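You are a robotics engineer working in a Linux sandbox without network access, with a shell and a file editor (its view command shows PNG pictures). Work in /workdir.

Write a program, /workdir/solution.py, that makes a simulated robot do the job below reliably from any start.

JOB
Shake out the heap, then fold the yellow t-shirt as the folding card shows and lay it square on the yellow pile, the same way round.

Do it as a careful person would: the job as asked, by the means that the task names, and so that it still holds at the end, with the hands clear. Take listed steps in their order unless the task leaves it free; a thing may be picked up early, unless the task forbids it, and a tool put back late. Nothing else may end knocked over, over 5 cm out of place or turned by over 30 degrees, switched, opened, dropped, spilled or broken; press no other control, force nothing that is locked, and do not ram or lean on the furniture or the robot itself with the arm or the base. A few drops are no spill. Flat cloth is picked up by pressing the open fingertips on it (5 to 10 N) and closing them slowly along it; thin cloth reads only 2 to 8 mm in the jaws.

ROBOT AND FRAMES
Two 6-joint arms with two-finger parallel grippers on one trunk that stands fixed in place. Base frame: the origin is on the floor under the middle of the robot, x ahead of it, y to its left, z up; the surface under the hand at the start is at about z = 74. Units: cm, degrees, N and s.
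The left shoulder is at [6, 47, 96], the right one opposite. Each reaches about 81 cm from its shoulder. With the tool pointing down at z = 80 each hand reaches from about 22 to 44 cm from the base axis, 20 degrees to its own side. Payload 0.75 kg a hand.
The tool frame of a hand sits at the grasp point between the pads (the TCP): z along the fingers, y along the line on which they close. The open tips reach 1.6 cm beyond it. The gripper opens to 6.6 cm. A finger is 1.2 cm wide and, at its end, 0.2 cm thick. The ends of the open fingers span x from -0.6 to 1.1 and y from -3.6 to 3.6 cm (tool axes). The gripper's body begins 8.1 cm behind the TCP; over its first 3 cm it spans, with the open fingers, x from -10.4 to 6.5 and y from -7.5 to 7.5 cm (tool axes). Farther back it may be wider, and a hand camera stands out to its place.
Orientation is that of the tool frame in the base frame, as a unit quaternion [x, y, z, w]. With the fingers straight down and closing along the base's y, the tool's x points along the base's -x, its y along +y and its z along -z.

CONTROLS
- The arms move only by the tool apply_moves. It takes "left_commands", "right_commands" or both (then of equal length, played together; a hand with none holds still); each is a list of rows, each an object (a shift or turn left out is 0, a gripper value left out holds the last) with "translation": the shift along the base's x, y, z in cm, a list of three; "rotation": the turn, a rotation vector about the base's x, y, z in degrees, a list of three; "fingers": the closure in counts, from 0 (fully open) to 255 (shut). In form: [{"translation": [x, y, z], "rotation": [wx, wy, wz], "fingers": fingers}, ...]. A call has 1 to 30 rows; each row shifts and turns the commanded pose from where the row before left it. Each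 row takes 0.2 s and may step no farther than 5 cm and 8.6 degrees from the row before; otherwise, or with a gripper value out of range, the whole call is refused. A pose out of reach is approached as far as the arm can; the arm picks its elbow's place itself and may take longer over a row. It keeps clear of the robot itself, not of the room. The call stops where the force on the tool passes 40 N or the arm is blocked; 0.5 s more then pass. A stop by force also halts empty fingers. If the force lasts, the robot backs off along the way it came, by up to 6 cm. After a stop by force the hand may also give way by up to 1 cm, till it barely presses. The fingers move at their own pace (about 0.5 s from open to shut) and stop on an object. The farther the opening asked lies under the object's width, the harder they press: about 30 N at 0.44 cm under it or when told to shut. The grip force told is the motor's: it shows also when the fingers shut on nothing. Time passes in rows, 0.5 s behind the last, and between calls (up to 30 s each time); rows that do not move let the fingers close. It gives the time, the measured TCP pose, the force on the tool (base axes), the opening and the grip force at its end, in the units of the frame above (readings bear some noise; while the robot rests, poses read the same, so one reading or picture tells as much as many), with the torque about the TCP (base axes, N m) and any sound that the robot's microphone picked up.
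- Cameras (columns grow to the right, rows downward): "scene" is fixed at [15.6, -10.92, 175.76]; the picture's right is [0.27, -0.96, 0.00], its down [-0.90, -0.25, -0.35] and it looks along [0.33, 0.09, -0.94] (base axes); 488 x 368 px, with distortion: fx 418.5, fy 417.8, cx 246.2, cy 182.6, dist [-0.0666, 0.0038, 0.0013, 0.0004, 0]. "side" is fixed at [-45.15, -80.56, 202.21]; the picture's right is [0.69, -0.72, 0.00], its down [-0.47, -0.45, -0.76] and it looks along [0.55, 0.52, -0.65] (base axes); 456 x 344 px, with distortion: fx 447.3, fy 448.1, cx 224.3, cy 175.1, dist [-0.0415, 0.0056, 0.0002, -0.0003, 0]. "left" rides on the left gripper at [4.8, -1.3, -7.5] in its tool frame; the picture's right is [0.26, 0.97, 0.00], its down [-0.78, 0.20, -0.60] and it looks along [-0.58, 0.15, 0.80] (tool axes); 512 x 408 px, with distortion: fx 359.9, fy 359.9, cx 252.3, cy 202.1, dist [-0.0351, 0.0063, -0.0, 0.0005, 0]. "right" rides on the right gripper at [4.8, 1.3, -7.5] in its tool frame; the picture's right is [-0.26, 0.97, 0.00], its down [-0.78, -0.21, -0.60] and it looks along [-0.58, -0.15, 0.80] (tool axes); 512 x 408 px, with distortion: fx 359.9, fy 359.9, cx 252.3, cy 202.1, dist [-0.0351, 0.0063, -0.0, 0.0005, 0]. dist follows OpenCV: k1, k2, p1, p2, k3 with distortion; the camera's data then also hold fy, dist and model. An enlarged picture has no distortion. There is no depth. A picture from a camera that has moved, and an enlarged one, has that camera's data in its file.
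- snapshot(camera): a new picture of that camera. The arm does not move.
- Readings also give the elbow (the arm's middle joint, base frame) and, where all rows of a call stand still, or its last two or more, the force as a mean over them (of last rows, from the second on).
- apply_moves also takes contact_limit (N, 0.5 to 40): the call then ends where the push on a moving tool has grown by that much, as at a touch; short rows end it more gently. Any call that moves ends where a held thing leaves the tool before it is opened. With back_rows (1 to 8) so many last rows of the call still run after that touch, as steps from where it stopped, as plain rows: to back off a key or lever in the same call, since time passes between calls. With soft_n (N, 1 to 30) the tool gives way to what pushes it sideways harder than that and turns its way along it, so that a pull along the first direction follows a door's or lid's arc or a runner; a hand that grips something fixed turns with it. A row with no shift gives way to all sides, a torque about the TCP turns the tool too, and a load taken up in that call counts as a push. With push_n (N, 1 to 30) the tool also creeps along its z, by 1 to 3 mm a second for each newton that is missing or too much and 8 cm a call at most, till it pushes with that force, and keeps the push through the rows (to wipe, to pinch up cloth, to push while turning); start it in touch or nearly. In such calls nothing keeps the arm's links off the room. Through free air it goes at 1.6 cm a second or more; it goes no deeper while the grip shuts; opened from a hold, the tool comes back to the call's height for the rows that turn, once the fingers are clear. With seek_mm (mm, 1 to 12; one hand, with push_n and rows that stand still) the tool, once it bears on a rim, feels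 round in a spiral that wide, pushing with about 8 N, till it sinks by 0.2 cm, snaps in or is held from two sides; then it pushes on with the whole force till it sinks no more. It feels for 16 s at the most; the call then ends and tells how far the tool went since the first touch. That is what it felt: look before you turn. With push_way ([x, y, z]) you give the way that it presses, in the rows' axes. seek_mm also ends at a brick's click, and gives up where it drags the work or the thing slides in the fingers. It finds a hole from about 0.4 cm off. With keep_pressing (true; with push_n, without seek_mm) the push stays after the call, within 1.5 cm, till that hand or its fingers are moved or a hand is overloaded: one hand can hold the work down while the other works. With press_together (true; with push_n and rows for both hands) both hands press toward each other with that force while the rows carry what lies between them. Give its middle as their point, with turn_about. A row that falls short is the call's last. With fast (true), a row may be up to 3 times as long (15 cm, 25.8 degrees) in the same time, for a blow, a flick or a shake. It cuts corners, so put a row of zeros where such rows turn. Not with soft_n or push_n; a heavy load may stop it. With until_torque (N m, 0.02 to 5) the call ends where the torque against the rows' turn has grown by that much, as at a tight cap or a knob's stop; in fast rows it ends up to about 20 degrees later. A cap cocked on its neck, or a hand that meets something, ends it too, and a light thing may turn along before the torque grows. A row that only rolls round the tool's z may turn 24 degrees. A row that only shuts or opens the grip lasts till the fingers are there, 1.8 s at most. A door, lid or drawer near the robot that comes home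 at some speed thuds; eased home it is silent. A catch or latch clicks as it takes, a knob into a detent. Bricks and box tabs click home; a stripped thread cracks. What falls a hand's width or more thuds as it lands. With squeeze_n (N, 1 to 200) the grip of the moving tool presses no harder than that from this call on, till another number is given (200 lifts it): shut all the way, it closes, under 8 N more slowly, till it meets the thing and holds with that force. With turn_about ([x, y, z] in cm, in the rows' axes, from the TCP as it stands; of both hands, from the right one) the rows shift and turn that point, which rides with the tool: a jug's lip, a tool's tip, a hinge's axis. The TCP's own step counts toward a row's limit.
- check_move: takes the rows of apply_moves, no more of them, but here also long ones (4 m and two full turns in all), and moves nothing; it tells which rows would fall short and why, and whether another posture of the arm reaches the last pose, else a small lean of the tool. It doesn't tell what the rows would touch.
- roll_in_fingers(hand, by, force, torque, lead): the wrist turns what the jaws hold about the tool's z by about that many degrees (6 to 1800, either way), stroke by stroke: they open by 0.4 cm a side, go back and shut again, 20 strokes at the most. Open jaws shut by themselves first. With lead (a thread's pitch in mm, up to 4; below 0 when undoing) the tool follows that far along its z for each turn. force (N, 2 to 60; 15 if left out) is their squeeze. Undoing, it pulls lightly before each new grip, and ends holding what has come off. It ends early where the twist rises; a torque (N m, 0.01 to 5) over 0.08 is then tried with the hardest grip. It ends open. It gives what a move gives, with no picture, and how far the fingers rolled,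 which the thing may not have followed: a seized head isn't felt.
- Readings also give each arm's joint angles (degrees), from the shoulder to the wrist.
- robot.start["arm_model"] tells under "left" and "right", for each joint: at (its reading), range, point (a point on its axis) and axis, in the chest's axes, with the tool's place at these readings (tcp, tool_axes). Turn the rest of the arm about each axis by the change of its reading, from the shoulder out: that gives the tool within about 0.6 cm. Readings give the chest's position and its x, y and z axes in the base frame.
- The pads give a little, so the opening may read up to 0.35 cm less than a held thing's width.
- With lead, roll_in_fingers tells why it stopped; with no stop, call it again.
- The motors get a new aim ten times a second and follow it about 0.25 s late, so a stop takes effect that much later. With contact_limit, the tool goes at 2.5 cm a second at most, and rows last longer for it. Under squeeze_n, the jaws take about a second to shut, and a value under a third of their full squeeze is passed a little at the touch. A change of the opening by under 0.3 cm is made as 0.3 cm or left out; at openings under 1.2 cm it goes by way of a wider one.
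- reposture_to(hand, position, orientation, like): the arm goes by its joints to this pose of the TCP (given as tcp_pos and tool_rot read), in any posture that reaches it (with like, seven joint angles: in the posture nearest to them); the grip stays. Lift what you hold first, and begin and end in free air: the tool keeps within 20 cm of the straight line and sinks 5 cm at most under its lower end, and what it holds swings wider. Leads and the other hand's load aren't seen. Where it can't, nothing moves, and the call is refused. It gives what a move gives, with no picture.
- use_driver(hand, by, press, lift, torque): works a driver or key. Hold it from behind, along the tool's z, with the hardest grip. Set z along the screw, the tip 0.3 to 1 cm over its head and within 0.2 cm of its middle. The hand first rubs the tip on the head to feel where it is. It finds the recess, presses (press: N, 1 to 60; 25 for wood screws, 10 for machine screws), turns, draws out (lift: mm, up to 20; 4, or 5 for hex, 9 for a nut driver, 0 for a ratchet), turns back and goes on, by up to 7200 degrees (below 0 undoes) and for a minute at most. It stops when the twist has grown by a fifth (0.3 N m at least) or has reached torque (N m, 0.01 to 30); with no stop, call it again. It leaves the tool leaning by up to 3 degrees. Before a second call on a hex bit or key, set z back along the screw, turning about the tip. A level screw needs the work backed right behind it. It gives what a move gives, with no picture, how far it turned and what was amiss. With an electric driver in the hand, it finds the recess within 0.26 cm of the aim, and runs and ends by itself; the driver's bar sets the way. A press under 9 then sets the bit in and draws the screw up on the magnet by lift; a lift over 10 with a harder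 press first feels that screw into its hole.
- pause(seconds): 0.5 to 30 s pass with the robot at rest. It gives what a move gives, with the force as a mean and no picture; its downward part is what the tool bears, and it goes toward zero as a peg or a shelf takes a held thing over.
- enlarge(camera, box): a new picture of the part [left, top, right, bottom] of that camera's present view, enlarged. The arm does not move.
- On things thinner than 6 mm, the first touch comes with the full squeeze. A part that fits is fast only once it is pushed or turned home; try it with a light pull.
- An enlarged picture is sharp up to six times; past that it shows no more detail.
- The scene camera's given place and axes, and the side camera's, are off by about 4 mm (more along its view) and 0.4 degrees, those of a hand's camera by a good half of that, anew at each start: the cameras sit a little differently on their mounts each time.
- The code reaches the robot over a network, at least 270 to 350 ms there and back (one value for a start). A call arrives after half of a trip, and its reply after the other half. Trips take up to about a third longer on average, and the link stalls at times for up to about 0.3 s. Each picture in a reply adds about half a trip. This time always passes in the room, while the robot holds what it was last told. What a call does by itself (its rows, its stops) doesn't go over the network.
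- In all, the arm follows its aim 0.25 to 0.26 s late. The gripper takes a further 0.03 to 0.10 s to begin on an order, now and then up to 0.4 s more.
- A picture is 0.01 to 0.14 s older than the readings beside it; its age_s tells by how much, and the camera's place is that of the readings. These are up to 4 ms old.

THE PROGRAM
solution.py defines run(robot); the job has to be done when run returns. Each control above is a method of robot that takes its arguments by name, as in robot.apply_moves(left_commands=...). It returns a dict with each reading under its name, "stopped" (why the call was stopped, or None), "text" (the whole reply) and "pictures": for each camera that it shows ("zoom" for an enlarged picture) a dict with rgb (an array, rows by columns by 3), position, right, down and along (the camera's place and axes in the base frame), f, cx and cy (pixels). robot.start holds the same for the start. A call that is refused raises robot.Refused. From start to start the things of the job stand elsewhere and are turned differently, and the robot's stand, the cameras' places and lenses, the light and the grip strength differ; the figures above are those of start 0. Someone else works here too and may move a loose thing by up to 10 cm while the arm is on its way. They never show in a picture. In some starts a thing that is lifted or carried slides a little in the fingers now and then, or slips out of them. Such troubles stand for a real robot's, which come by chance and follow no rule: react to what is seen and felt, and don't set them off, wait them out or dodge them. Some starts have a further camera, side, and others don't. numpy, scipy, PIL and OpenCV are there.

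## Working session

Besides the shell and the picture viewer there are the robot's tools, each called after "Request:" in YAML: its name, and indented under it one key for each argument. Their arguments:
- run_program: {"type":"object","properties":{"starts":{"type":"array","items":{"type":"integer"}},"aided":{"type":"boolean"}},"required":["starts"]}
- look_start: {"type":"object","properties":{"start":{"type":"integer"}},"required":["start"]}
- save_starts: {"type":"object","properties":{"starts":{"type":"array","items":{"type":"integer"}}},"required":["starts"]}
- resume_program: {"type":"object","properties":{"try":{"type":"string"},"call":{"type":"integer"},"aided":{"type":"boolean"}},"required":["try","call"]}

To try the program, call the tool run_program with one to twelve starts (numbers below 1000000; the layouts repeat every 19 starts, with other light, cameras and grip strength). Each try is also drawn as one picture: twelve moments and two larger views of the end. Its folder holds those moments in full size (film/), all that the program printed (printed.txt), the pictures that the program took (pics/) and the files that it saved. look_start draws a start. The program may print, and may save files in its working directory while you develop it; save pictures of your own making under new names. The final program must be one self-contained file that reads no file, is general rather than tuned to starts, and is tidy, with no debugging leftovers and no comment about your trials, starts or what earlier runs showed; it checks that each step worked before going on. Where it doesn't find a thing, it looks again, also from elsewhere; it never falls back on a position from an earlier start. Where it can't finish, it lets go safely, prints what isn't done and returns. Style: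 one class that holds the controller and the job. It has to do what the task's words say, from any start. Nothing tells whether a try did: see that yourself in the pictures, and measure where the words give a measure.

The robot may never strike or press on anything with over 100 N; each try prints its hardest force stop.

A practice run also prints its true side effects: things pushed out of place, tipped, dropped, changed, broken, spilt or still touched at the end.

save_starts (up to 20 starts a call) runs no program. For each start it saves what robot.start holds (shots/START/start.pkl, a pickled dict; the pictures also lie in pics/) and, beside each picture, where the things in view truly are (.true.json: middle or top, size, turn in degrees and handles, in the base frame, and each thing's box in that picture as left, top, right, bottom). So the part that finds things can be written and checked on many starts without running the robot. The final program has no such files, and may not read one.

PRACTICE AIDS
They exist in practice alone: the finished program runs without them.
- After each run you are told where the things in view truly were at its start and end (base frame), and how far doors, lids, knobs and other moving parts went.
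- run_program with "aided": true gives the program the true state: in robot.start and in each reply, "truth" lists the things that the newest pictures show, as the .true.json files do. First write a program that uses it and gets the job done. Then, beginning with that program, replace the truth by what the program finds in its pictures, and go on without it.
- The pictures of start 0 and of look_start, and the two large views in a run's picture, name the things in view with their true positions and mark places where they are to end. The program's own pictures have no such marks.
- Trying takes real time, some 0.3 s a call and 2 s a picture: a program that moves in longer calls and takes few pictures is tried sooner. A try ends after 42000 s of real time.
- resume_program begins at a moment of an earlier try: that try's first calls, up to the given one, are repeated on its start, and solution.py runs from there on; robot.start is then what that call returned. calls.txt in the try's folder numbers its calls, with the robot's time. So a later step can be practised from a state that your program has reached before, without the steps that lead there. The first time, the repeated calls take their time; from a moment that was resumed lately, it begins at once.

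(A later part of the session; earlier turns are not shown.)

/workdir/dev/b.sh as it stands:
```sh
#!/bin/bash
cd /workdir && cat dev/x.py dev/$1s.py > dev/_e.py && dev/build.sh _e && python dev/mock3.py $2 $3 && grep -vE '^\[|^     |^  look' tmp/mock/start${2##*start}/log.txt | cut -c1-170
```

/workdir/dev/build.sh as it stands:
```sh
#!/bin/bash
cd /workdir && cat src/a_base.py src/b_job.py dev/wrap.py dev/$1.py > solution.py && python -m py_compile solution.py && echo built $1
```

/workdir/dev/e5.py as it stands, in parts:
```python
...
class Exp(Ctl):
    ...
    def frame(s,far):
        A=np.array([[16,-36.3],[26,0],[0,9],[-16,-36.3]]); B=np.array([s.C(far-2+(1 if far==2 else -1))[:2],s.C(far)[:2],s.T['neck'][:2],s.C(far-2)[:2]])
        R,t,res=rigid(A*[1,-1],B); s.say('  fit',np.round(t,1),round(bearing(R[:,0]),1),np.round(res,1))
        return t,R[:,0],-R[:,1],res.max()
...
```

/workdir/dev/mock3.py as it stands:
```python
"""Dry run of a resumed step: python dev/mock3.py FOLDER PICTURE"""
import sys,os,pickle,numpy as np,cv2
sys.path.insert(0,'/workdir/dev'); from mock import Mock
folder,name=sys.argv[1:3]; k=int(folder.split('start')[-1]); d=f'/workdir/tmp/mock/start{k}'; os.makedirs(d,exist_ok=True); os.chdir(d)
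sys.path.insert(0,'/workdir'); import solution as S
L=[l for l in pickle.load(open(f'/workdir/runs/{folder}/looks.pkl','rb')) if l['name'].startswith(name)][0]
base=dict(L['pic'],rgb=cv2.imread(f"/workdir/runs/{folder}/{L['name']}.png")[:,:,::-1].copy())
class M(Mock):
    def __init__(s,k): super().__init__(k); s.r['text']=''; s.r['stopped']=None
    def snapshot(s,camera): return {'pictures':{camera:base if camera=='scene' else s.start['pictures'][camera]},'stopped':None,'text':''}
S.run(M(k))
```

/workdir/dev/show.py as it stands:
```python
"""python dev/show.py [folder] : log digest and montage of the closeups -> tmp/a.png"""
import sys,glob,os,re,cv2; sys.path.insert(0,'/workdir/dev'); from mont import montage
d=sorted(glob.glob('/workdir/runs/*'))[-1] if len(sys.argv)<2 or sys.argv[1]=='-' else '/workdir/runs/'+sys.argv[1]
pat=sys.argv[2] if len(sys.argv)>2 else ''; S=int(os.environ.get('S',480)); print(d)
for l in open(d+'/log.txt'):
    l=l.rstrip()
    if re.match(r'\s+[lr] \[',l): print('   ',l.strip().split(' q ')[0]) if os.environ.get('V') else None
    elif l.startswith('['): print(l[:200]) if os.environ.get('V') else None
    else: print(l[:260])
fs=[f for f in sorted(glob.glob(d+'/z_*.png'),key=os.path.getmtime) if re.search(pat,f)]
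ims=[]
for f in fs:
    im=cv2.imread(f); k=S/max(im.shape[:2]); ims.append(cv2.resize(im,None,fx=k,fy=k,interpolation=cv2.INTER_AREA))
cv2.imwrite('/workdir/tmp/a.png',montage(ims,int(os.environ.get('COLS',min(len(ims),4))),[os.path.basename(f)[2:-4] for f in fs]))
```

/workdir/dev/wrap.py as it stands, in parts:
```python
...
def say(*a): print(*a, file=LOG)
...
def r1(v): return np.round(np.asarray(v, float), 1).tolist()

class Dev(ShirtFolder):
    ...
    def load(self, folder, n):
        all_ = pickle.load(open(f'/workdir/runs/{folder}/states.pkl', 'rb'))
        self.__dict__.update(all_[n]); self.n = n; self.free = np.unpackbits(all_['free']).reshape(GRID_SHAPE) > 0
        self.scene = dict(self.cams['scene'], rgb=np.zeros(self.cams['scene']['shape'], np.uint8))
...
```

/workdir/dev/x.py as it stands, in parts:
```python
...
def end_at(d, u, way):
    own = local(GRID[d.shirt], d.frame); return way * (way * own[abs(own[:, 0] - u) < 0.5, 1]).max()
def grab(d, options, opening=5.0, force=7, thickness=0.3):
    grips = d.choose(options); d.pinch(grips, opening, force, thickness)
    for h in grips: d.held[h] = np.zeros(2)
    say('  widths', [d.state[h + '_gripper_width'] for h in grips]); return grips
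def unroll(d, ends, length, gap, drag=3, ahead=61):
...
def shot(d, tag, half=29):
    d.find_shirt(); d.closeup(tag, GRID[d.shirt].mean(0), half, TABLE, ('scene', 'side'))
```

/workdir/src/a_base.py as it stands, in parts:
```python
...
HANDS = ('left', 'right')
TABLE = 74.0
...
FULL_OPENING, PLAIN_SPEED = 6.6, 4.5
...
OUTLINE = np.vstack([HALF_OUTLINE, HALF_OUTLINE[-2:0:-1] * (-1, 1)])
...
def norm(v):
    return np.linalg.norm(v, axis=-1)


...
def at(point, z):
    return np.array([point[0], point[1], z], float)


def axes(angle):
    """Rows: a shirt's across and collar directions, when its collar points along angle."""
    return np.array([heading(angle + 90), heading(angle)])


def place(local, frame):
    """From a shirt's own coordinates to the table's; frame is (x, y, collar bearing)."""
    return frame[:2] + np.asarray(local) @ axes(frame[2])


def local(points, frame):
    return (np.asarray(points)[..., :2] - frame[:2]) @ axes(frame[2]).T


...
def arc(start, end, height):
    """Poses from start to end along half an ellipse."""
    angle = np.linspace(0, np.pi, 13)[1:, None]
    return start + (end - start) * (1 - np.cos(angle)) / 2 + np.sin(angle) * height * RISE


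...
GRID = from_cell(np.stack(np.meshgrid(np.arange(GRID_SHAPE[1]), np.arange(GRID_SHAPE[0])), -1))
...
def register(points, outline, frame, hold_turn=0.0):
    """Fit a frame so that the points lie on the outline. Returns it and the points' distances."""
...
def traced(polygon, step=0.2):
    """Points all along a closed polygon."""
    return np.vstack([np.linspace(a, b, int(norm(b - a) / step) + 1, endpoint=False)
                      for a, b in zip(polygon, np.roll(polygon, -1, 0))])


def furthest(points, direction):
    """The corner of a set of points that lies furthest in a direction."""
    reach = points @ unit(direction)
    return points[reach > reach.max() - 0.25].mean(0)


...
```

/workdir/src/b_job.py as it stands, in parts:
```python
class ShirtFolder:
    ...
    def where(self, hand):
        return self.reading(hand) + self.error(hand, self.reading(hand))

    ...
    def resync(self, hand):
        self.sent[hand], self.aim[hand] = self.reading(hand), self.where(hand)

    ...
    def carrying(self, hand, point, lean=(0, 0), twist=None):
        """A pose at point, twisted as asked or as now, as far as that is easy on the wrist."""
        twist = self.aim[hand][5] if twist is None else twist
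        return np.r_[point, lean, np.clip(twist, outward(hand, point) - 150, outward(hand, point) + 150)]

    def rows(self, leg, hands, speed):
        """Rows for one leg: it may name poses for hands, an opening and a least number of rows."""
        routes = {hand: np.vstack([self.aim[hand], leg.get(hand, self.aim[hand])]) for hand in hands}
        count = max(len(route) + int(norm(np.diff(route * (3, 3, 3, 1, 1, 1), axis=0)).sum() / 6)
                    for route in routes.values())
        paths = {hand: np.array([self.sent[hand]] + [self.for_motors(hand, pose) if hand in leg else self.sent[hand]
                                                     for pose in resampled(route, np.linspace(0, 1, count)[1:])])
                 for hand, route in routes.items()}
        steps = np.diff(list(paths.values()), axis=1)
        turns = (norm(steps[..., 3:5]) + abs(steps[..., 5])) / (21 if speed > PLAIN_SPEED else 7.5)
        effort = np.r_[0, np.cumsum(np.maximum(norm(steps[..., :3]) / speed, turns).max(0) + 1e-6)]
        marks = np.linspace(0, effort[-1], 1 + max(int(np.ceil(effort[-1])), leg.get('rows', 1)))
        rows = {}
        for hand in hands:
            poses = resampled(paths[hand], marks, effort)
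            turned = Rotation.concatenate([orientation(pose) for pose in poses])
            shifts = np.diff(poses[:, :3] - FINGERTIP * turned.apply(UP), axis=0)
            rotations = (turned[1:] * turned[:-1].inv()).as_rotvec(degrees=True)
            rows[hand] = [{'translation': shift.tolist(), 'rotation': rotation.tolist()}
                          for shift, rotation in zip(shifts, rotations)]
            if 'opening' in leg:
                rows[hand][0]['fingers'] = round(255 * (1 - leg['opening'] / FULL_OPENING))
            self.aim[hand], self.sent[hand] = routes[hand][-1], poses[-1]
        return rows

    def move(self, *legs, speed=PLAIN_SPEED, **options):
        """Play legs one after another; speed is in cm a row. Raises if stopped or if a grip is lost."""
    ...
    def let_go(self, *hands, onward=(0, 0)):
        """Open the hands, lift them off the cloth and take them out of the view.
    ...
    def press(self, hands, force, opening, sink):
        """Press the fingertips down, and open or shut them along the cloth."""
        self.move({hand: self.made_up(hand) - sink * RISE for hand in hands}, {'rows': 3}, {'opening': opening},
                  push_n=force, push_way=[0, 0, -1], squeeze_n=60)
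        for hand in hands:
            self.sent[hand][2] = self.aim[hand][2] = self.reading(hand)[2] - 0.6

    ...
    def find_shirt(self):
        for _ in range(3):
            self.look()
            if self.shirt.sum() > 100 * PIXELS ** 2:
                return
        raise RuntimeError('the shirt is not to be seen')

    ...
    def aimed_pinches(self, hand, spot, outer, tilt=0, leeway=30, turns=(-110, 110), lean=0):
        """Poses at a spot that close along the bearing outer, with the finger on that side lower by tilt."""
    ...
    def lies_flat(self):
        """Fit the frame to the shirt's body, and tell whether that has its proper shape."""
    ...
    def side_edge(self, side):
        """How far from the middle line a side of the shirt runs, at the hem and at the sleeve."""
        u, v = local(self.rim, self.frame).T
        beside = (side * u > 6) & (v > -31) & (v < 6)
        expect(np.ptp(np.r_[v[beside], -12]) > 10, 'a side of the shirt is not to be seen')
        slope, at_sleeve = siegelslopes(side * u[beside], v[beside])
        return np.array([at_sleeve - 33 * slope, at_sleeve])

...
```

View /workdir/tmp/a.png

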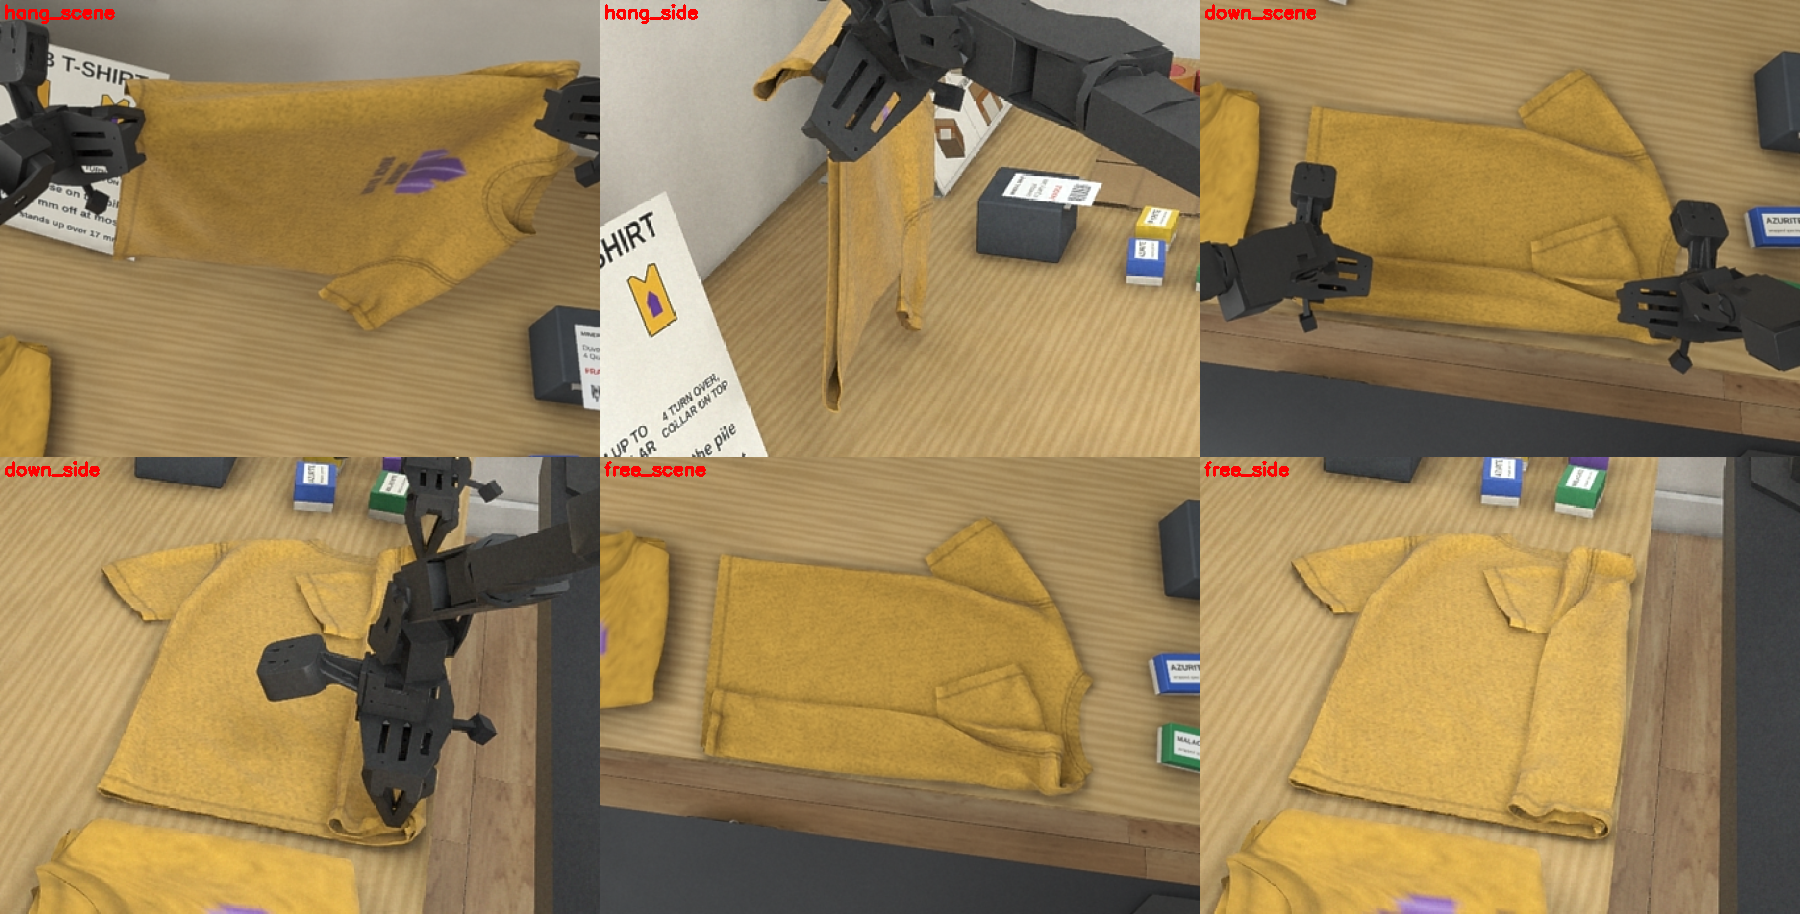

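```bash
cd /workdir && cat >> dev/x.py <<'EOF'
def refit(d):
    for _ in range(2):
        u, v = local(d.rim, d.frame).T
        d.frame, dist = register(d.rim[(u > -6) & ((u < 15) | (v < -10))], traced(OUTLINE), d.frame)
    say('  refit', r1(d.frame), round(np.mean(dist < 1.2), 2))
def begin(d, folder, n):
    d.load(folder, n)
    for h in HANDS:
        if h not in d.held: d.resync(h)
    d.find_shirt()
def spread(d, opening=4.5, force=3):
    hands = list(d.held); d.held.clear(); d.press(hands, force, opening, 0.5); d.let_go(*hands)
EOF
cat > dev/e3s.py <<'EOF'
def main(d):
    begin(d, '013_start3', 88); d.lies_flat()
    u = 13
    own = {'left': (u, end_at(d, u, -1) + 1.5), 'right': (u, end_at(d, u, 1) - 1.5)}; say('  own', own)
    grab(d, {'left': d.aimed_pinches('left', place(own['left'], d.frame), d.frame[2] + 180, 3),
             'right': d.aimed_pinches('right', place(own['right'], d.frame), d.frame[2] + 15, 3)})
    gap = norm((d.where('left') - d.where('right'))[:3]) - 0.5; say('  gap', gap)
    d.frame = np.array([d.edge + 14, -29.0, -90.0])
    unroll(d, {h: place((-8.5, own[h][1]), d.frame) for h in HANDS}, 39, gap)
    shot(d, 'down'); refit(d); d.side_edge(-1)
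    spread(d)
    shot(d, 'free'); refit(d); d.side_edge(-1)
EOF
dev/b.sh e3 018_start3 v01
```

```text
built _e
variant {}
  own {'left': (13, np.float64(-33.53724898615686)), 'right': (13, np.float64(6.971915172284804))}
  pinch {'left': [57.5, 4.3, 74.0, 35.8, -4.7, -2.6], 'right': [55.4, -36.1, 74.0, -0.7, 2.9, 13.4]} 5.0
  widths [0.3, 0.3]
  gap 40.13088443921735
  refit [42.4, -28.3, -94.0] 1.0
  edge -1 [18.6, 17.9] {'left': [-15.2, -31.8], 'right': [-12.3, 8.3]}
  refit [42.4, -28.3, -94.0] 1.0
  edge -1 [18.6, 17.9] {}
== end call 104 wall 1 t 18.3
```

Request:
resume_program:
  try: "013_start3"
  call: 88
  aided: true

```text
start 3: the program ran to its end; ended at 209 s after 16 calls; force stops 0; side effects: none; picture: runs/019_start3/film.png
truly, at the start (base frame, cm): yellow t-shirt middle [44.9, -8.4, 77.5], its own corners (two of the hem, then the upper outer ends) [[47.4, -14.4, 74.1], [42.6, -9.3, 74.1], [45.9, 2.2, 74.1], [48.7, -5.9, 74.1]], the middle of its top edge [47.1, -6.7, 81.6], 17% lying open; folded yellow t-shirt middle [40.7, 22.7, 77.1], turned -85.0 degrees; folded yellow t-shirt middle [41.9, 23.5, 75.0], turned -87.0 degrees
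truly, at the end (base frame, cm): yellow t-shirt middle [41.2, -18.9, 74.5], its own corners (two of the hem, then the upper outer ends) [[31.7, 5.7, 74.7], [54.2, 6.8, 74.4], [64.9, -29.5, 74.1], [39.7, -33.0, 74.5]], the middle of its top edge [39.3, -40.0, 74.2], 76% lying open; amethyst box middle [33.5, -62.8, 75.7], turned -85.0 degrees; malachite box middle [33.5, -52.6, 75.7], turned -96.0 degrees; brown carton left bottom flap middle [35.0, -78.5, 74.8], turned to 0.0 degrees (shut 90.0, open 0.0); pyrite box middle [42.7, -62.8, 75.7], turned -93.0 degrees; brown carton front bottom flap middle [34.6, -82.0, 74.2], turned to 0.0 degrees (shut 90.0, open 0.0); azurite box middle [42.7, -52.6, 75.7], turned -83.0 degrees; brown carton left wall middle [43.0, -78.5, 74.8], turned to 2.0 degrees (shut 90.0, open 0.0); brown carton middle [43.0, -82.0, 74.2], turned -90.0 degrees; brown carton left top flap middle [51.0, -78.5, 74.8], turned to 0.0 degrees (shut 90.0, open 0.0); brown carton back bottom flap middle [34.6, -96.0, 75.1], turned to 0.0 degrees (shut 90.0, open 0.0)
truly, parts that move: brown carton left bottom flap turns from 90 (shut) to 0 (open) degrees: 0 at the start, 0 to 0 on the way, 0 at the end; brown carton front bottom flap turns from 90 (shut) to 0 (open) degrees: 0 at the start, 0 to 0 on the way, 0 at the end; brown carton left wall turns from 90 (shut) to 0 (open) degrees: 2 at the start, 2 to 2 on the way, 2 at the end; brown carton left top flap turns from 90 (shut) to 0 (open) degrees: 0 at the start, 0 to 0 on the way, 0 at the end; brown carton back bottom flap turns from 90 (shut) to 0 (open) degrees: 0 at the start, 0 to 0 on the way, 0 at the end
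```

```bash
cd /workdir && S=600 COLS=3 python dev/show.py
```

```text
/workdir/runs/019_start3
variant {}
  look v01_start 89 T [[61.6, 5.6, 74.2], [27.8, 5.8, 74.6], [22.0, -27.8, 66.9], [68.8, -31.0, 74.1]] neck [41.9, -40.1, 74.2] open 0.93 top 76.0 pile [39.6, 22.9, 1.0]
  own {'left': (13, np.float64(-33.53724898615686)), 'right': (13, np.float64(6.971915172284804))}
  pinch {'left': [57.5, 4.3, 74.0, 35.8, -4.7, -2.6], 'right': [55.4, -36.1, 74.0, -0.7, 2.9, 13.4]} 5.0
  widths [0.2, 0.34]
  gap 39.493534852415735
  look v02_start 96 T [[31.5, 6.2, 74.6], [54.2, 6.8, 74.4], [64.9, -29.5, 74.1], [39.7, -33.1, 74.5]] neck [39.3, -40.0, 74.2] open 0.75 top 78.7 pile [39.6, 22.9, 1.0]
  refit [37.2, -28.0, -92.2] 1.0
  edge -1 [11.6, 9.2] {'left': [-9.3, -33.4], 'right': [-7.0, 7.6]}
  look v03_start 102 T [[31.7, 5.7, 74.7], [54.2, 6.8, 74.4], [64.9, -29.5, 74.1], [39.7, -33.0, 74.5]] neck [39.3, -40.0, 74.2] open 0.76 top 77.3 pile [39.6, 22.9, 1.0]
  refit [37.5, -28.4, -91.1] 1.0
  edge -1 [12.3, 10.4] {}
== end call 104 wall 286 t 207.3
```

View /workdir/tmp/a.png

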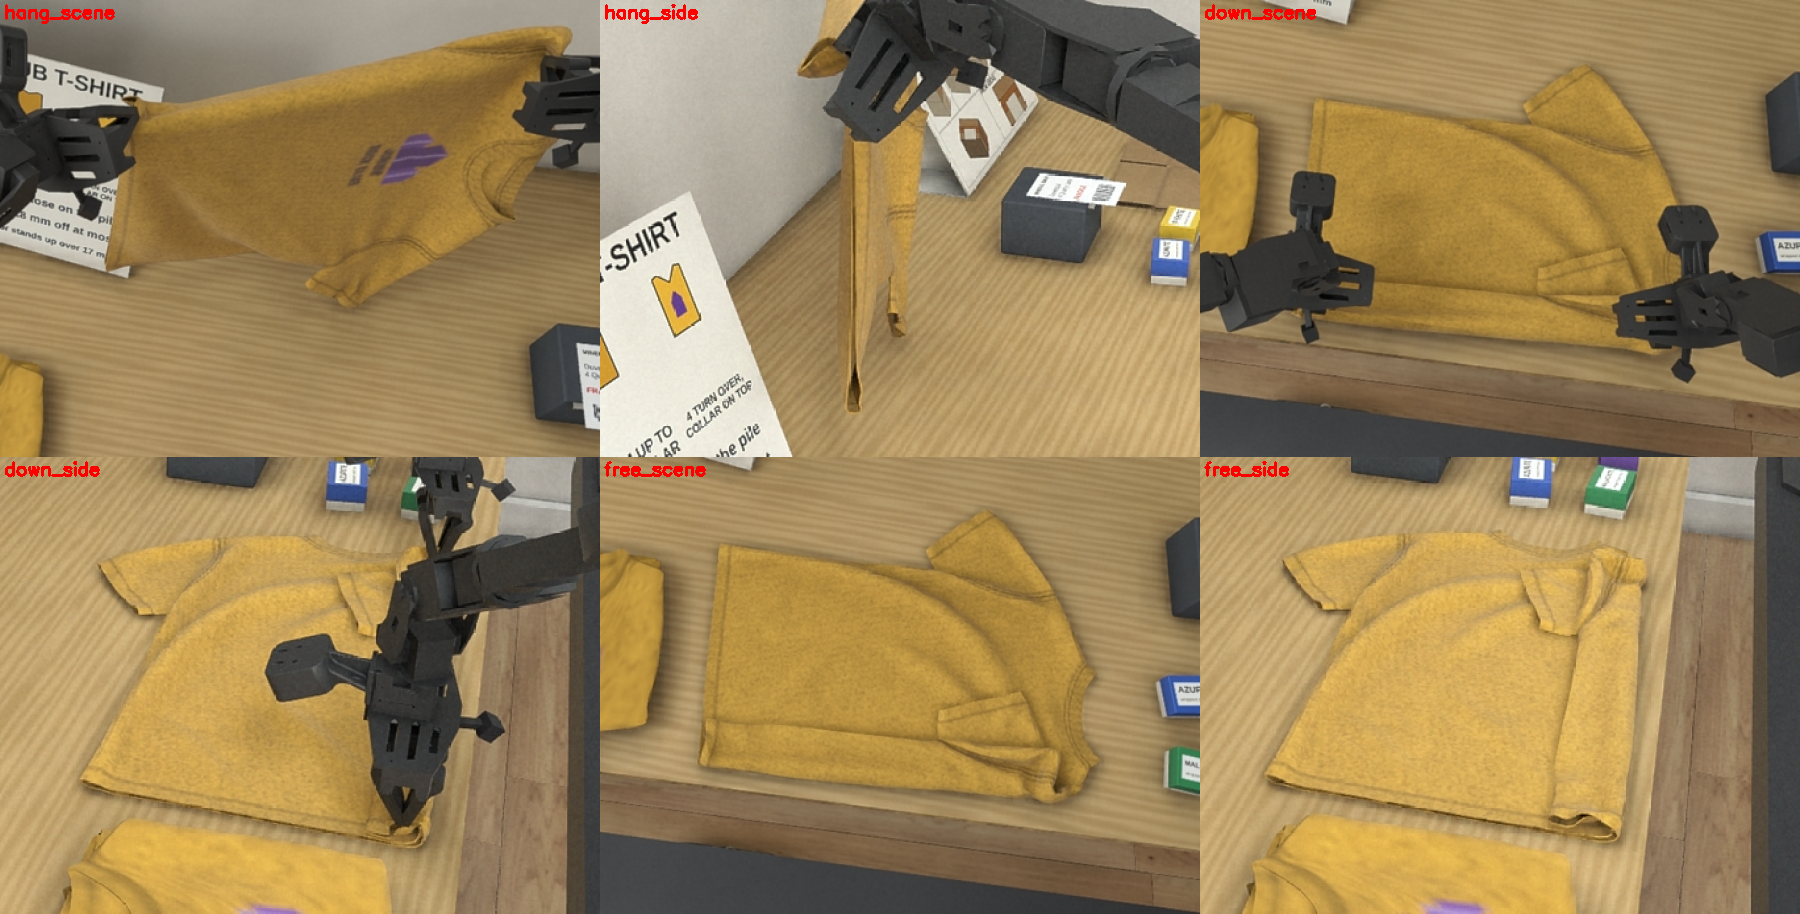

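```bash
cd /workdir && python - <<'EOF'
import re
s=open('src/b_job.py').read()
s=s.replace("""                rows[hand][0]['fingers'] = round(255 * (1 - leg['opening'] / FULL_OPENING))
""","""                opening = leg['opening'][hand] if isinstance(leg['opening'], dict) else leg['opening']
                rows[hand][0]['fingers'] = round(255 * (1 - opening / FULL_OPENING))
""")
open('src/b_job.py','w').write(s)
EOF
cat > dev/e3s.py <<'EOF'
def main(d):
    begin(d, '013_start3', 88); d.lies_flat()
    own = {'left': (11, end_at(d, 11, -1) + 1.5), 'right': (11.5, end_at(d, 11.5, 1) - 0.9)}; say('  own', own)
    grab(d, {'left': d.aimed_pinches('left', place(own['left'], d.frame), d.frame[2] + 180, 5),
             'right': d.aimed_pinches('right', place(own['right'], d.frame), d.frame[2] + 15, 4)}, {'left': 5, 'right': 3.4})
    gap = norm((d.where('left') - d.where('right'))[:3]) - 0.3; say('  gap', gap)
    d.frame = np.array([d.edge + 13, -29.0, -90.0])
    unroll(d, {h: place((-8.0, own[h][1]), d.frame) for h in HANDS}, 37.5, gap, 4)
    shot(d, 'down'); refit(d); d.side_edge(-1)
    spread(d)
    shot(d, 'free'); refit(d); d.side_edge(-1)
EOF
dev/b.sh e3 018_start3 v01 | tail -1
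```

```text
== end call 104 wall 1 t 18.1
```

Request:
resume_program:
  try: "013_start3"
  call: 88
  aided: true

```text
start 3: the program ran to its end; ended at 205 s after 16 calls; force stops 0; side effects: none; picture: runs/020_start3/film.png
truly, at the start (base frame, cm): yellow t-shirt middle [44.9, -8.4, 77.5], its own corners (two of the hem, then the upper outer ends) [[47.4, -14.4, 74.1], [42.6, -9.3, 74.1], [45.9, 2.2, 74.1], [48.7, -5.9, 74.1]], the middle of its top edge [47.1, -6.7, 81.6], 17% lying open; folded yellow t-shirt middle [40.7, 22.7, 77.1], turned -85.0 degrees; folded yellow t-shirt middle [41.9, 23.5, 75.0], turned -87.0 degrees
truly, at the end (base frame, cm): yellow t-shirt middle [40.4, -18.5, 74.6], its own corners (two of the hem, then the upper outer ends) [[33.9, 6.0, 75.0], [52.3, 7.6, 74.4], [63.0, -28.4, 74.1], [41.7, -31.8, 74.5]], the middle of its top edge [37.9, -39.3, 74.2], 72% lying open; amethyst box middle [33.5, -62.8, 75.7], turned -85.0 degrees; malachite box middle [33.5, -52.6, 75.7], turned -96.0 degrees; brown carton left bottom flap middle [35.0, -78.5, 74.8], turned to 0.0 degrees (shut 90.0, open 0.0); pyrite box middle [42.7, -62.8, 75.7], turned -93.0 degrees; brown carton front bottom flap middle [34.6, -82.0, 74.2], turned to 0.0 degrees (shut 90.0, open 0.0); azurite box middle [42.7, -52.6, 75.7], turned -83.0 degrees; brown carton left wall middle [43.0, -78.5, 74.8], turned to 2.0 degrees (shut 90.0, open 0.0); brown carton middle [43.0, -82.0, 74.2], turned -90.0 degrees; brown carton left top flap middle [51.0, -78.5, 74.8], turned to 0.0 degrees (shut 90.0, open 0.0); brown carton back bottom flap middle [34.6, -96.0, 75.1], turned to 0.0 degrees (shut 90.0, open 0.0)
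truly, parts that move: brown carton left bottom flap turns from 90 (shut) to 0 (open) degrees: 0 at the start, 0 to 0 on the way, 0 at the end; brown carton front bottom flap turns from 90 (shut) to 0 (open) degrees: 0 at the start, 0 to 0 on the way, 0 at the end; brown carton left wall turns from 90 (shut) to 0 (open) degrees: 2 at the start, 2 to 2 on the way, 2 at the end; brown carton left top flap turns from 90 (shut) to 0 (open) degrees: 0 at the start, 0 to 0 on the way, 0 at the end; brown carton back bottom flap turns from 90 (shut) to 0 (open) degrees: 0 at the start, 0 to 0 on the way, 0 at the end
```

```bash
cd /workdir && S=600 COLS=3 python dev/show.py
```

```text
/workdir/runs/020_start3
variant {}
  look v01_start 89 T [[61.6, 5.6, 74.2], [27.8, 5.8, 74.6], [22.0, -27.8, 66.9], [68.8, -31.0, 74.1]] neck [41.9, -40.1, 74.2] open 0.93 top 76.0 pile [39.6, 22.9, 1.0]
  own {'left': (11, np.float64(-33.629686954464965)), 'right': (11.5, np.float64(8.24614336189191))}
  pinch {'left': [55.5, 4.5, 74.0, 25.6, -6.6, -3.6], 'right': [53.8, -37.3, 74.0, -0.9, 3.9, 12.5]} {'left': 5, 'right': 3.4}
  widths [0.31, 0.54]
  gap 41.00518585391523
  look v02_start 96 T [[33.5, 6.6, 75.2], [52.4, 7.6, 74.4], [63.0, -28.4, 74.1], [41.7, -31.8, 74.5]] neck [37.6, -39.1, 74.5] open 0.71 top 77.9 pile [39.6, 22.9, 1.0]
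  refit [36.3, -27.6, -90.4] 1.0
  edge -1 [10.4, 8.7] {'left': [-7.7, -33.3], 'right': [-6.8, 9.4]}
  look v03_start 102 T [[33.9, 6.0, 75.0], [52.3, 7.6, 74.4], [63.0, -28.4, 74.1], [41.7, -31.8, 74.5]] neck [37.9, -39.3, 74.2] open 0.72 top 76.9 pile [39.6, 22.9, 1.0]
  refit [36.3, -27.8, -90.2] 1.0
  edge -1 [10.4, 9.5] {}
== end call 104 wall 203 t 202.7
```

View /workdir/tmp/a.png

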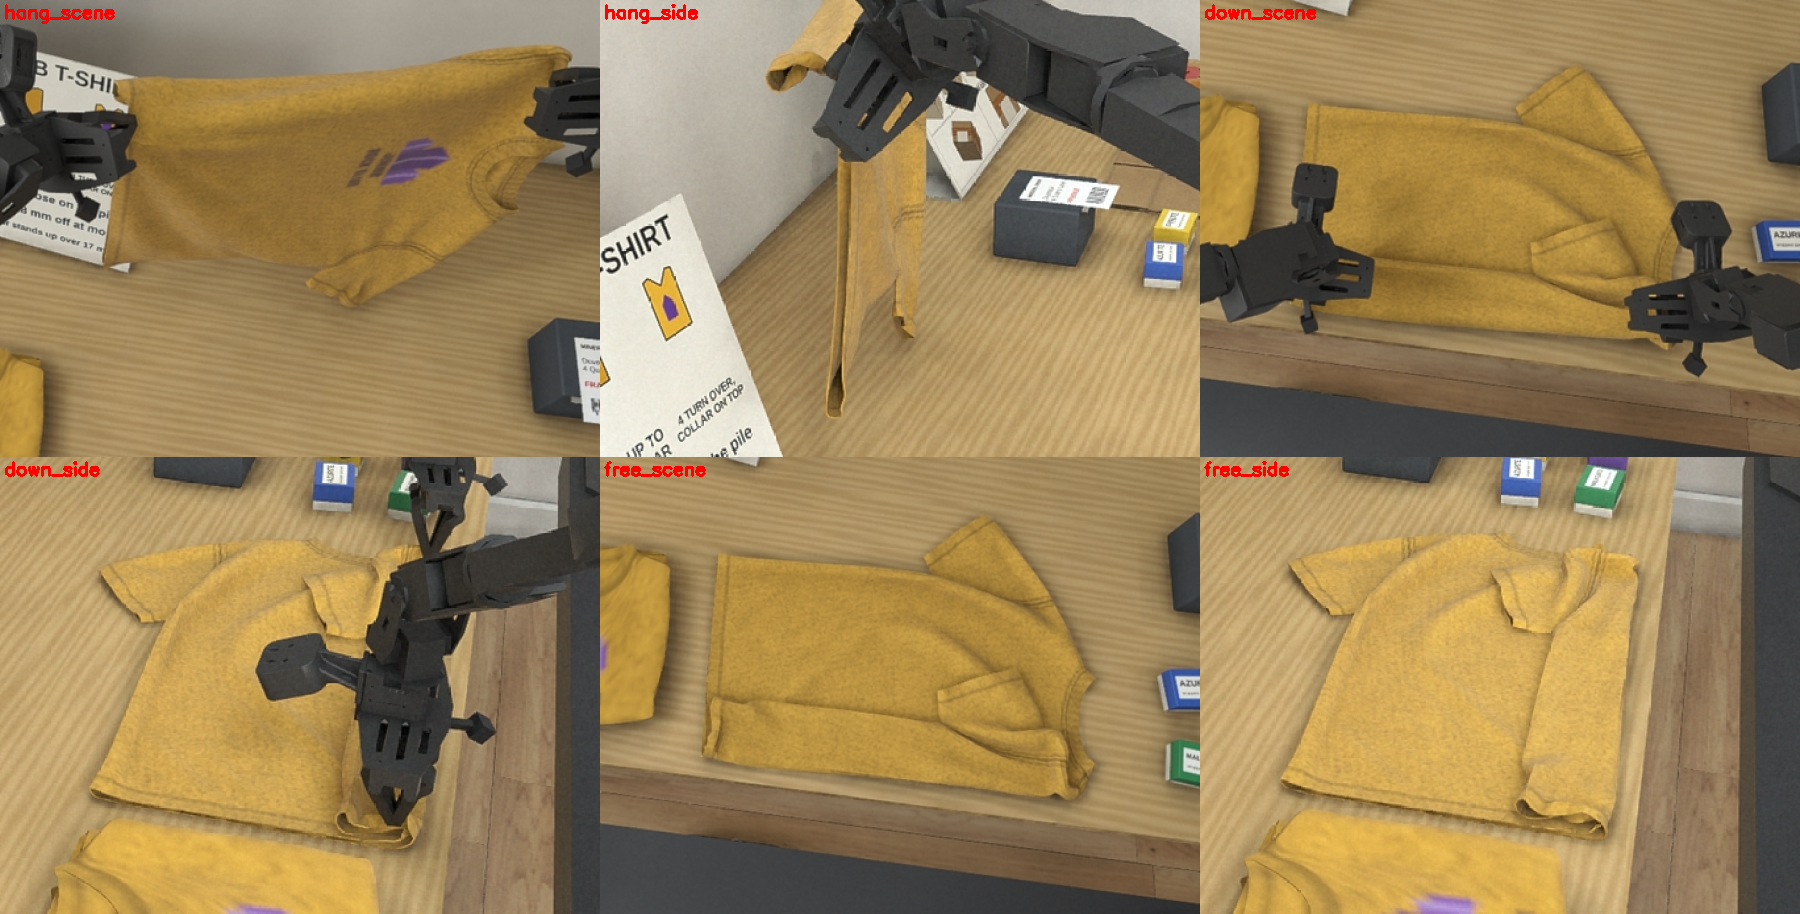

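```bash
cd /workdir && cat >> dev/x.py <<'EOF'
def far_fold(d, lines, opening=3.6, inset=0.9, lean=(0, 0), z=(2, 2), loop=2.0):
    own = local(GRID[d.shirt], d.frame)
    hem = furthest(own[own[:, 1] < -15], (1, -1)); tip = furthest(own, (1, 0.1))
    side = own[abs(own[:, 1] - hem[1] - 1.5) < 0.4, 0].max()
    spots = {'left': np.array([side - inset, hem[1] + 1.5]), 'right': tip + (-1.9 - 0.5 * inset, 1.3 - 0.9 * inset + 0.5)}
    say('  spots', r1(hem), r1(tip), {h: r1(s) for h, s in spots.items()})
    grab(d, {'left': d.aimed_pinches('left', place(spots['left'], d.frame), d.frame[2] + 90, 4),
             'right': d.aimed_pinches('right', place(spots['right'], d.frame), d.frame[2] + 50, 4)}, opening)
    across = axes(d.frame[2])[0]
    grips = {h: local(d.where(h), d.frame) - (0.5, 0) for h in HANDS}
    flaps = np.array([grips[h][0] for h in HANDS]) - lines
    ends = {h: place((line - flap + loop + short, grips[h][1]), d.frame) for h, line, flap, short in zip(HANDS, lines, flaps, (0, 2.0))}
    d.move({h: arc(d.aim[h], d.carrying(h, at(ends[h], TABLE + zz), l * across + d.aim[h][3:5] * (h == 'left')), 0.45 * flap + 1) for h, flap, zz, l in zip(HANDS, flaps, z, lean)}, speed=3)
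    shot(d, 'over')
    further = np.clip(1.8 * (d.side_edge(1) - lines), (-1, -1), (3, 6)); say('  further', further)
    d.move({h: d.aim[h] - np.r_[length * across, 0, 0, 0, 0] for h, length in zip(HANDS, further)}, speed=2)
    shot(d, 'pulled'); d.side_edge(1)
EOF
cat > dev/e4s.py <<'EOF'
def main(d):
    begin(d, '020_start3', 102); refit(d)
    lines = np.clip(20.2 - d.side_edge(-1), 8.5, 12)
    far_fold(d, lines, z=(2, 2.8))
    spread(d, 3.6)
    shot(d, 'free'); d.side_edge(1); d.side_edge(-1)
EOF
dev/b.sh e4 020_start3 v03
```

```text
built _e
variant {}
  refit [36.3, -27.8, -90.2] 1.0
  edge -1 [10.4, 9.5] {}
  spots [15.9, -35.0] [25.8, -0.5] {'left': [15.3, -33.5], 'right': [23.4, 0.5]}
  pinch {'left': [51.7, 5.6, 74.0, -3.6, -26.1, -89.1], 'right': [59.7, -28.4, 74.0, 0.8, 7.2, 50.1]} 3.6
  widths [0.3, 0.3]
  edge 1 [15.9, 18.2] {'left': [6.9, -33.5], 'right': [2.5, 0.7]}
  further [3. 6.]
  edge 1 [15.9, 18.2] {'left': [3.9, -33.5], 'right': [-3.5, 0.7]}
  edge 1 [15.9, 18.2] {}
  edge -1 [10.4, 9.5] {}
== end call 119 wall 1 t 16.1
```

Request:
resume_program:
  try: "020_start3"
  call: 102
  aided: true

```text
start 3: the program ran to its end; ended at 231 s after 17 calls; force stops 0; side effects: none; picture: runs/021_start3/film.png
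truly, at the start (base frame, cm): yellow t-shirt middle [44.9, -8.4, 77.5], its own corners (two of the hem, then the upper outer ends) [[47.4, -14.4, 74.1], [42.6, -9.3, 74.1], [45.9, 2.2, 74.1], [48.7, -5.9, 74.1]], the middle of its top edge [47.1, -6.7, 81.6], 17% lying open; folded yellow t-shirt middle [40.7, 22.7, 77.1], turned -85.0 degrees; folded yellow t-shirt middle [41.9, 23.5, 75.0], turned -87.0 degrees
truly, at the end (base frame, cm): yellow t-shirt middle [38.1, -18.5, 74.8], its own corners (two of the hem, then the upper outer ends) [[34.4, 5.8, 74.9], [43.3, 7.4, 75.1], [41.8, -27.7, 77.7], [42.2, -31.9, 74.5]], the middle of its top edge [38.4, -39.2, 74.2], 50% lying open; amethyst box middle [33.5, -62.8, 75.7], turned -85.0 degrees; malachite box middle [33.5, -52.6, 75.7], turned -96.0 degrees; brown carton left bottom flap middle [35.0, -78.5, 74.8], turned to 0.0 degrees (shut 90.0, open 0.0); pyrite box middle [42.7, -62.8, 75.7], turned -93.0 degrees; brown carton front bottom flap middle [34.6, -82.0, 74.2], turned to 0.0 degrees (shut 90.0, open 0.0); azurite box middle [42.7, -52.6, 75.7], turned -83.0 degrees; brown carton left wall middle [43.0, -78.5, 74.8], turned to 2.0 degrees (shut 90.0, open 0.0); brown carton middle [43.0, -82.0, 74.2], turned -90.0 degrees; brown carton left top flap middle [51.0, -78.5, 74.8], turned to 0.0 degrees (shut 90.0, open 0.0); brown carton back bottom flap middle [34.6, -96.0, 75.1], turned to 0.0 degrees (shut 90.0, open 0.0)
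truly, parts that move: brown carton left bottom flap turns from 90 (shut) to 0 (open) degrees: 0 at the start, 0 to 0 on the way, 0 at the end; brown carton front bottom flap turns from 90 (shut) to 0 (open) degrees: 0 at the start, 0 to 0 on the way, 0 at the end; brown carton left wall turns from 90 (shut) to 0 (open) degrees: 2 at the start, 2 to 2 on the way, 2 at the end; brown carton left top flap turns from 90 (shut) to 0 (open) degrees: 0 at the start, 0 to 0 on the way, 0 at the end; brown carton back bottom flap turns from 90 (shut) to 0 (open) degrees: 0 at the start, 0 to 0 on the way, 0 at the end
```

```bash
cd /workdir && V=1 S=600 COLS=3 python dev/show.py
```

```text
/workdir/runs/021_start3
variant {}
  look v01_start 103 T [[33.9, 6.0, 75.0], [52.3, 7.6, 74.4], [63.0, -28.4, 74.1], [41.7, -31.8, 74.5]] neck [37.9, -39.3, 74.2] open 0.72 top 76.9 pile [39.6, 22.9, 1.0]
  refit [36.3, -27.8, -90.2] 1.0
  edge -1 [10.4, 9.5] {}
  spots [15.9, -35.0] [25.8, -0.5] {'left': [15.2, -33.5], 'right': [23.4, 0.5]}
  pinch {'left': [51.7, 5.6, 74.0, -3.6, -26.1, -89.1], 'right': [59.7, -28.4, 74.0, 0.8, 7.2, 50.1]} 3.6
[104] start 12r wall 5 t 207.2
    l [51.6, 6.0, 75.0, -3.9, -26.9, -88.4] err [-0.0, 0.4, -1.1] F [-4.2, 2.6, 0.4] w 3.47
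    r [59.7, -28.6, 76.1, 0.7, 7.3, 49.5] err [0.0, -0.2, -0.0] F [1.8, 1.0, 0.1] w 3.47
[105] start 5r push wall 31 t 210.0
    l [52.3, 5.3, 74.1, -2.0, -28.6, -88.4] err [0.5, 0.0, -2.2] F [-3.0, 4.4, 6.9] w 0.14
    r [59.7, -28.5, 74.1, 0.8, 7.7, 49.5] err [0.1, -0.2, -1.2] F [-3.0, -1.6, 8.8] w 0.31
  widths [0.14, 0.31]
[106] start 10r wall 64 t 212.9
    l [43.0, 5.7, 75.2, -4.7, -25.8, -88.3] err [0.4, 0.4, -0.8] F [3.3, -2.7, -1.2] w 0.14
    r [38.9, -28.6, 77.6, 0.1, 0.6, 49.5] err [0.2, -0.1, 0.8] F [1.4, 1.3, 2.0] w 0.31
  look v02_start 107 T [[34.5, 5.8, 75.0], [45.8, 7.4, 75.0], [41.1, -27.6, 77.5], [42.0, -31.8, 74.5]] neck [38.3, -39.2, 74.3] open 0.52 top 79.2 pile [39.6, 22.9, 1.0]
  edge 1 [11.1, 10.0] {'left': [6.6, -33.6], 'right': [2.6, 0.8]}
  further [ 2.3918113 -1.       ]
[110] start 2r wall 100 t 215.6
    l [40.6, 5.8, 74.8, -4.9, -25.7, -88.3] err [0.3, 0.4, -1.2] F [3.6, -2.6, -0.7] w 0.14
    r [39.2, -28.7, 77.1, -0.5, 0.3, 49.5] err [-0.5, -0.2, 0.3] F [-2.3, -0.8, 0.8] w 0.31
  look v03_start 111 T [[34.4, 5.8, 75.0], [43.5, 7.3, 75.1], [41.4, -27.7, 77.0], [42.0, -31.8, 74.5]] neck [38.3, -39.2, 74.3] open 0.5 top 78.7 pile [39.6, 22.9, 1.0]
  edge 1 [9.2, 10.4] {'left': [4.1, -33.6], 'right': [2.9, 0.8]}
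[114] start 5r push wall 203 t 223.7
    l [40.3, 5.3, 75.1, -4.7, -25.9, -88.5] err [0.3, 0.4, -1.5] F [0.4, 0.6, -0.4] w 3.64
    r [40.0, -28.4, 74.7, -0.3, 0.2, 49.8] err [-0.2, -0.1, -1.3] F [-1.1, -1.2, 3.6] w 3.6
[115] start 6r wall 238 t 226.4
    l [39.8, 5.5, 80.9, -5.7, -25.4, -88.6] err [-0.1, 0.6, -0.6] F [-0.7, 1.0, -1.0] w 3.54
    r [39.4, -28.7, 80.5, -1.5, -0.1, 50.1] err [-0.8, -0.5, -0.6] F [-0.8, -0.6, -1.9] w 3.54
[116] start 9r wall 242 t 229.3
    l [20.2, 61.4, 105.6, -0.4, -0.0, 46.7] err [0.3, -0.5, 1.6] F [-1.1, -1.2, -0.8] w 3.54
    r [20.1, -65.6, 104.1, -0.2, 0.2, -53.4] err [0.2, 0.3, 0.1] F [-1.1, 1.0, -1.1] w 3.54
  look v04_start 117 T [[34.4, 5.8, 74.9], [43.3, 7.4, 75.1], [41.8, -27.7, 77.7], [42.2, -31.9, 74.5]] neck [38.4, -39.2, 74.2] open 0.5 top 78.0 pile [39.6, 22.9, 1.0]
  edge 1 [9.9, 10.1] {}
  edge -1 [10.1, 9.3] {}
== end call 119 wall 245 t 229.3
```

View /workdir/tmp/a.png

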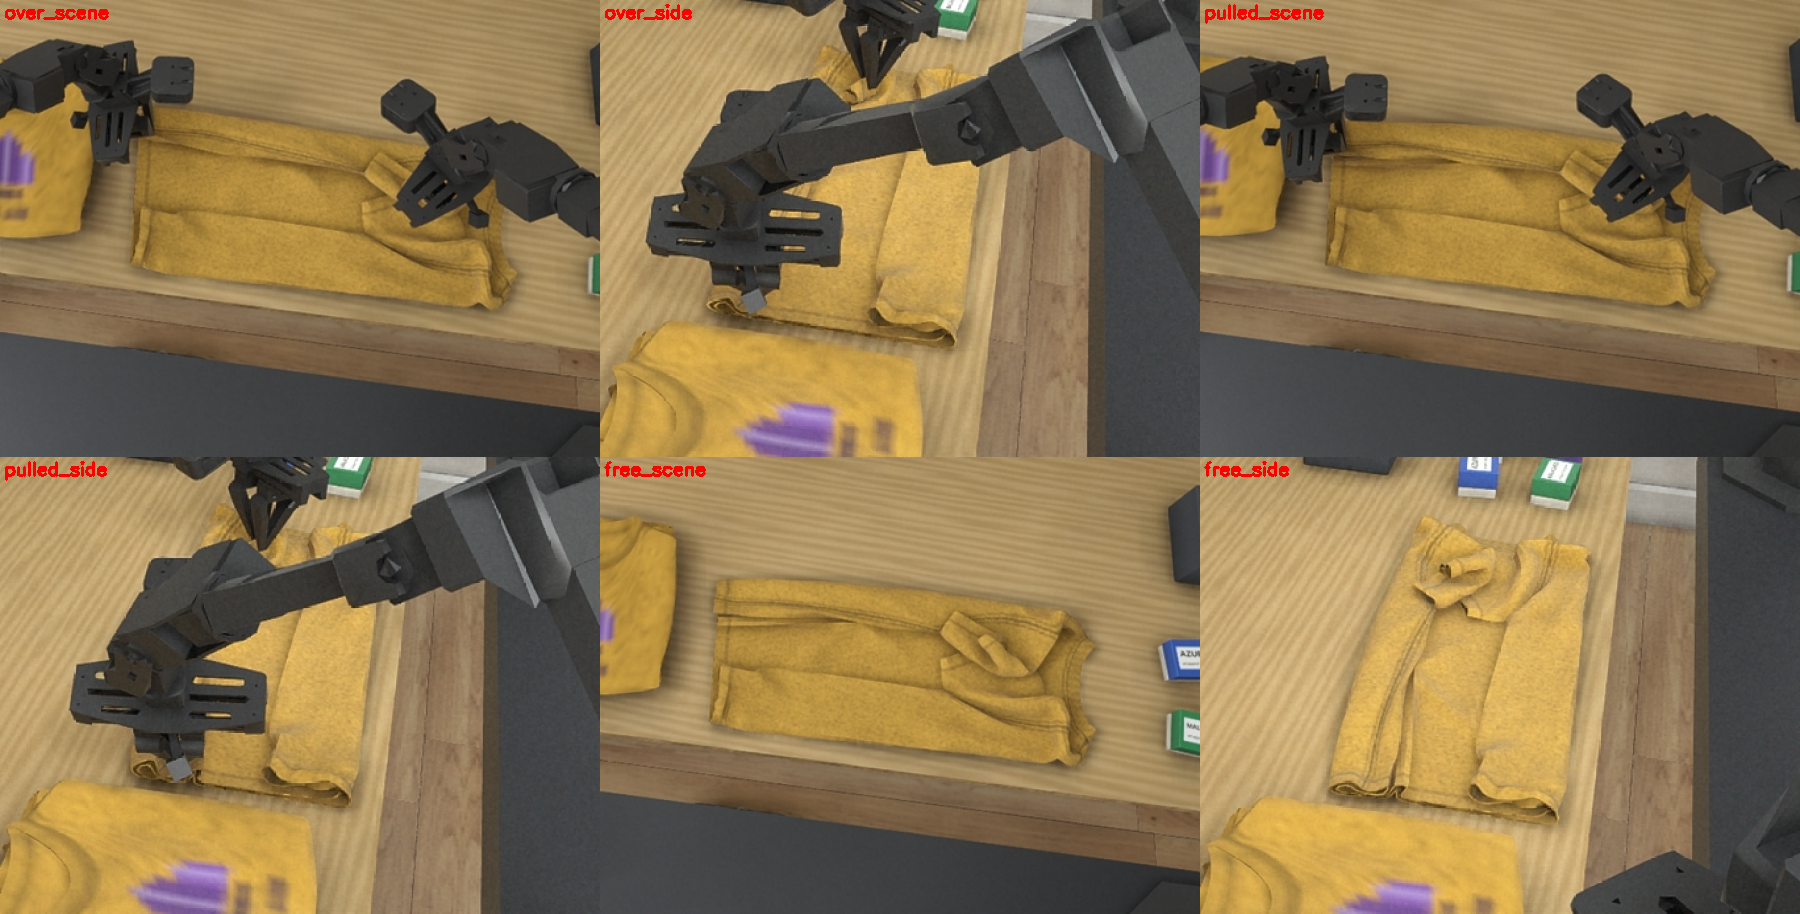

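```bash
cd /workdir && cat tmp/r2.py; python tmp/r2.py 013 scene far 0 2 3 5 6 8 9 11 15 17 26 2>&1 | tail -3; grep -h "variant" runs/013_start{0,2,3,5,6,8,9,11,15,17,26}/log.txt | grep -o "'FAR': ([^)]*)"
```

```text
import sys; sys.path.insert(0,'/workdir/dev')
from rev import *
run=sys.argv[1]; cam=sys.argv[2]; tags=sys.argv[3].split(','); ks=[int(a) for a in sys.argv[4:]] or starts(run)
S=int(os.environ.get('S',380)); ims=[];lab=[]
for k in ks:
    for t in tags:
        fs=sorted(glob.glob(f'runs/{run}_start{k}/z_{t}*_{cam}.png'),key=os.path.getmtime)
        if fs:
            im=cv2.imread(fs[-1]); f=S/max(im.shape[:2]); ims.append(cv2.resize(im,None,fx=f,fy=f,interpolation=cv2.INTER_AREA)); lab.append(f'{k} {t}')
        elif len(tags)>1: ims.append(np.zeros((9,9,3),np.uint8)); lab.append('')
cv2.imwrite('tmp/a.png',montage(ims,int(os.environ.get('COLS',len(tags))),lab,1)); print(len(ims))
9
'FAR': (30, 4.5, 'plain')
'FAR': (30, 2.5, 'plain')
'FAR': (30, 4.5, 'plain')
'FAR': (30, 2.2, 'wipe')
'FAR': (30, 2.5, 'plain')
'FAR': (30, 4.5, 'plain')
'FAR': (30, 2.2, 'wipe')
'FAR': (30, 2.5, 'plain')
'FAR': (30, 4.5, 'plain')
'FAR': (30, 2.2, 'wipe')
'FAR': (30, 2.5, 'plain')
```

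```bash
cd /workdir && S=520 COLS=3 python tmp/r2.py 013 scene far 0 2 3 5 6 8 9 11 15 17 26
```

```text
9
```

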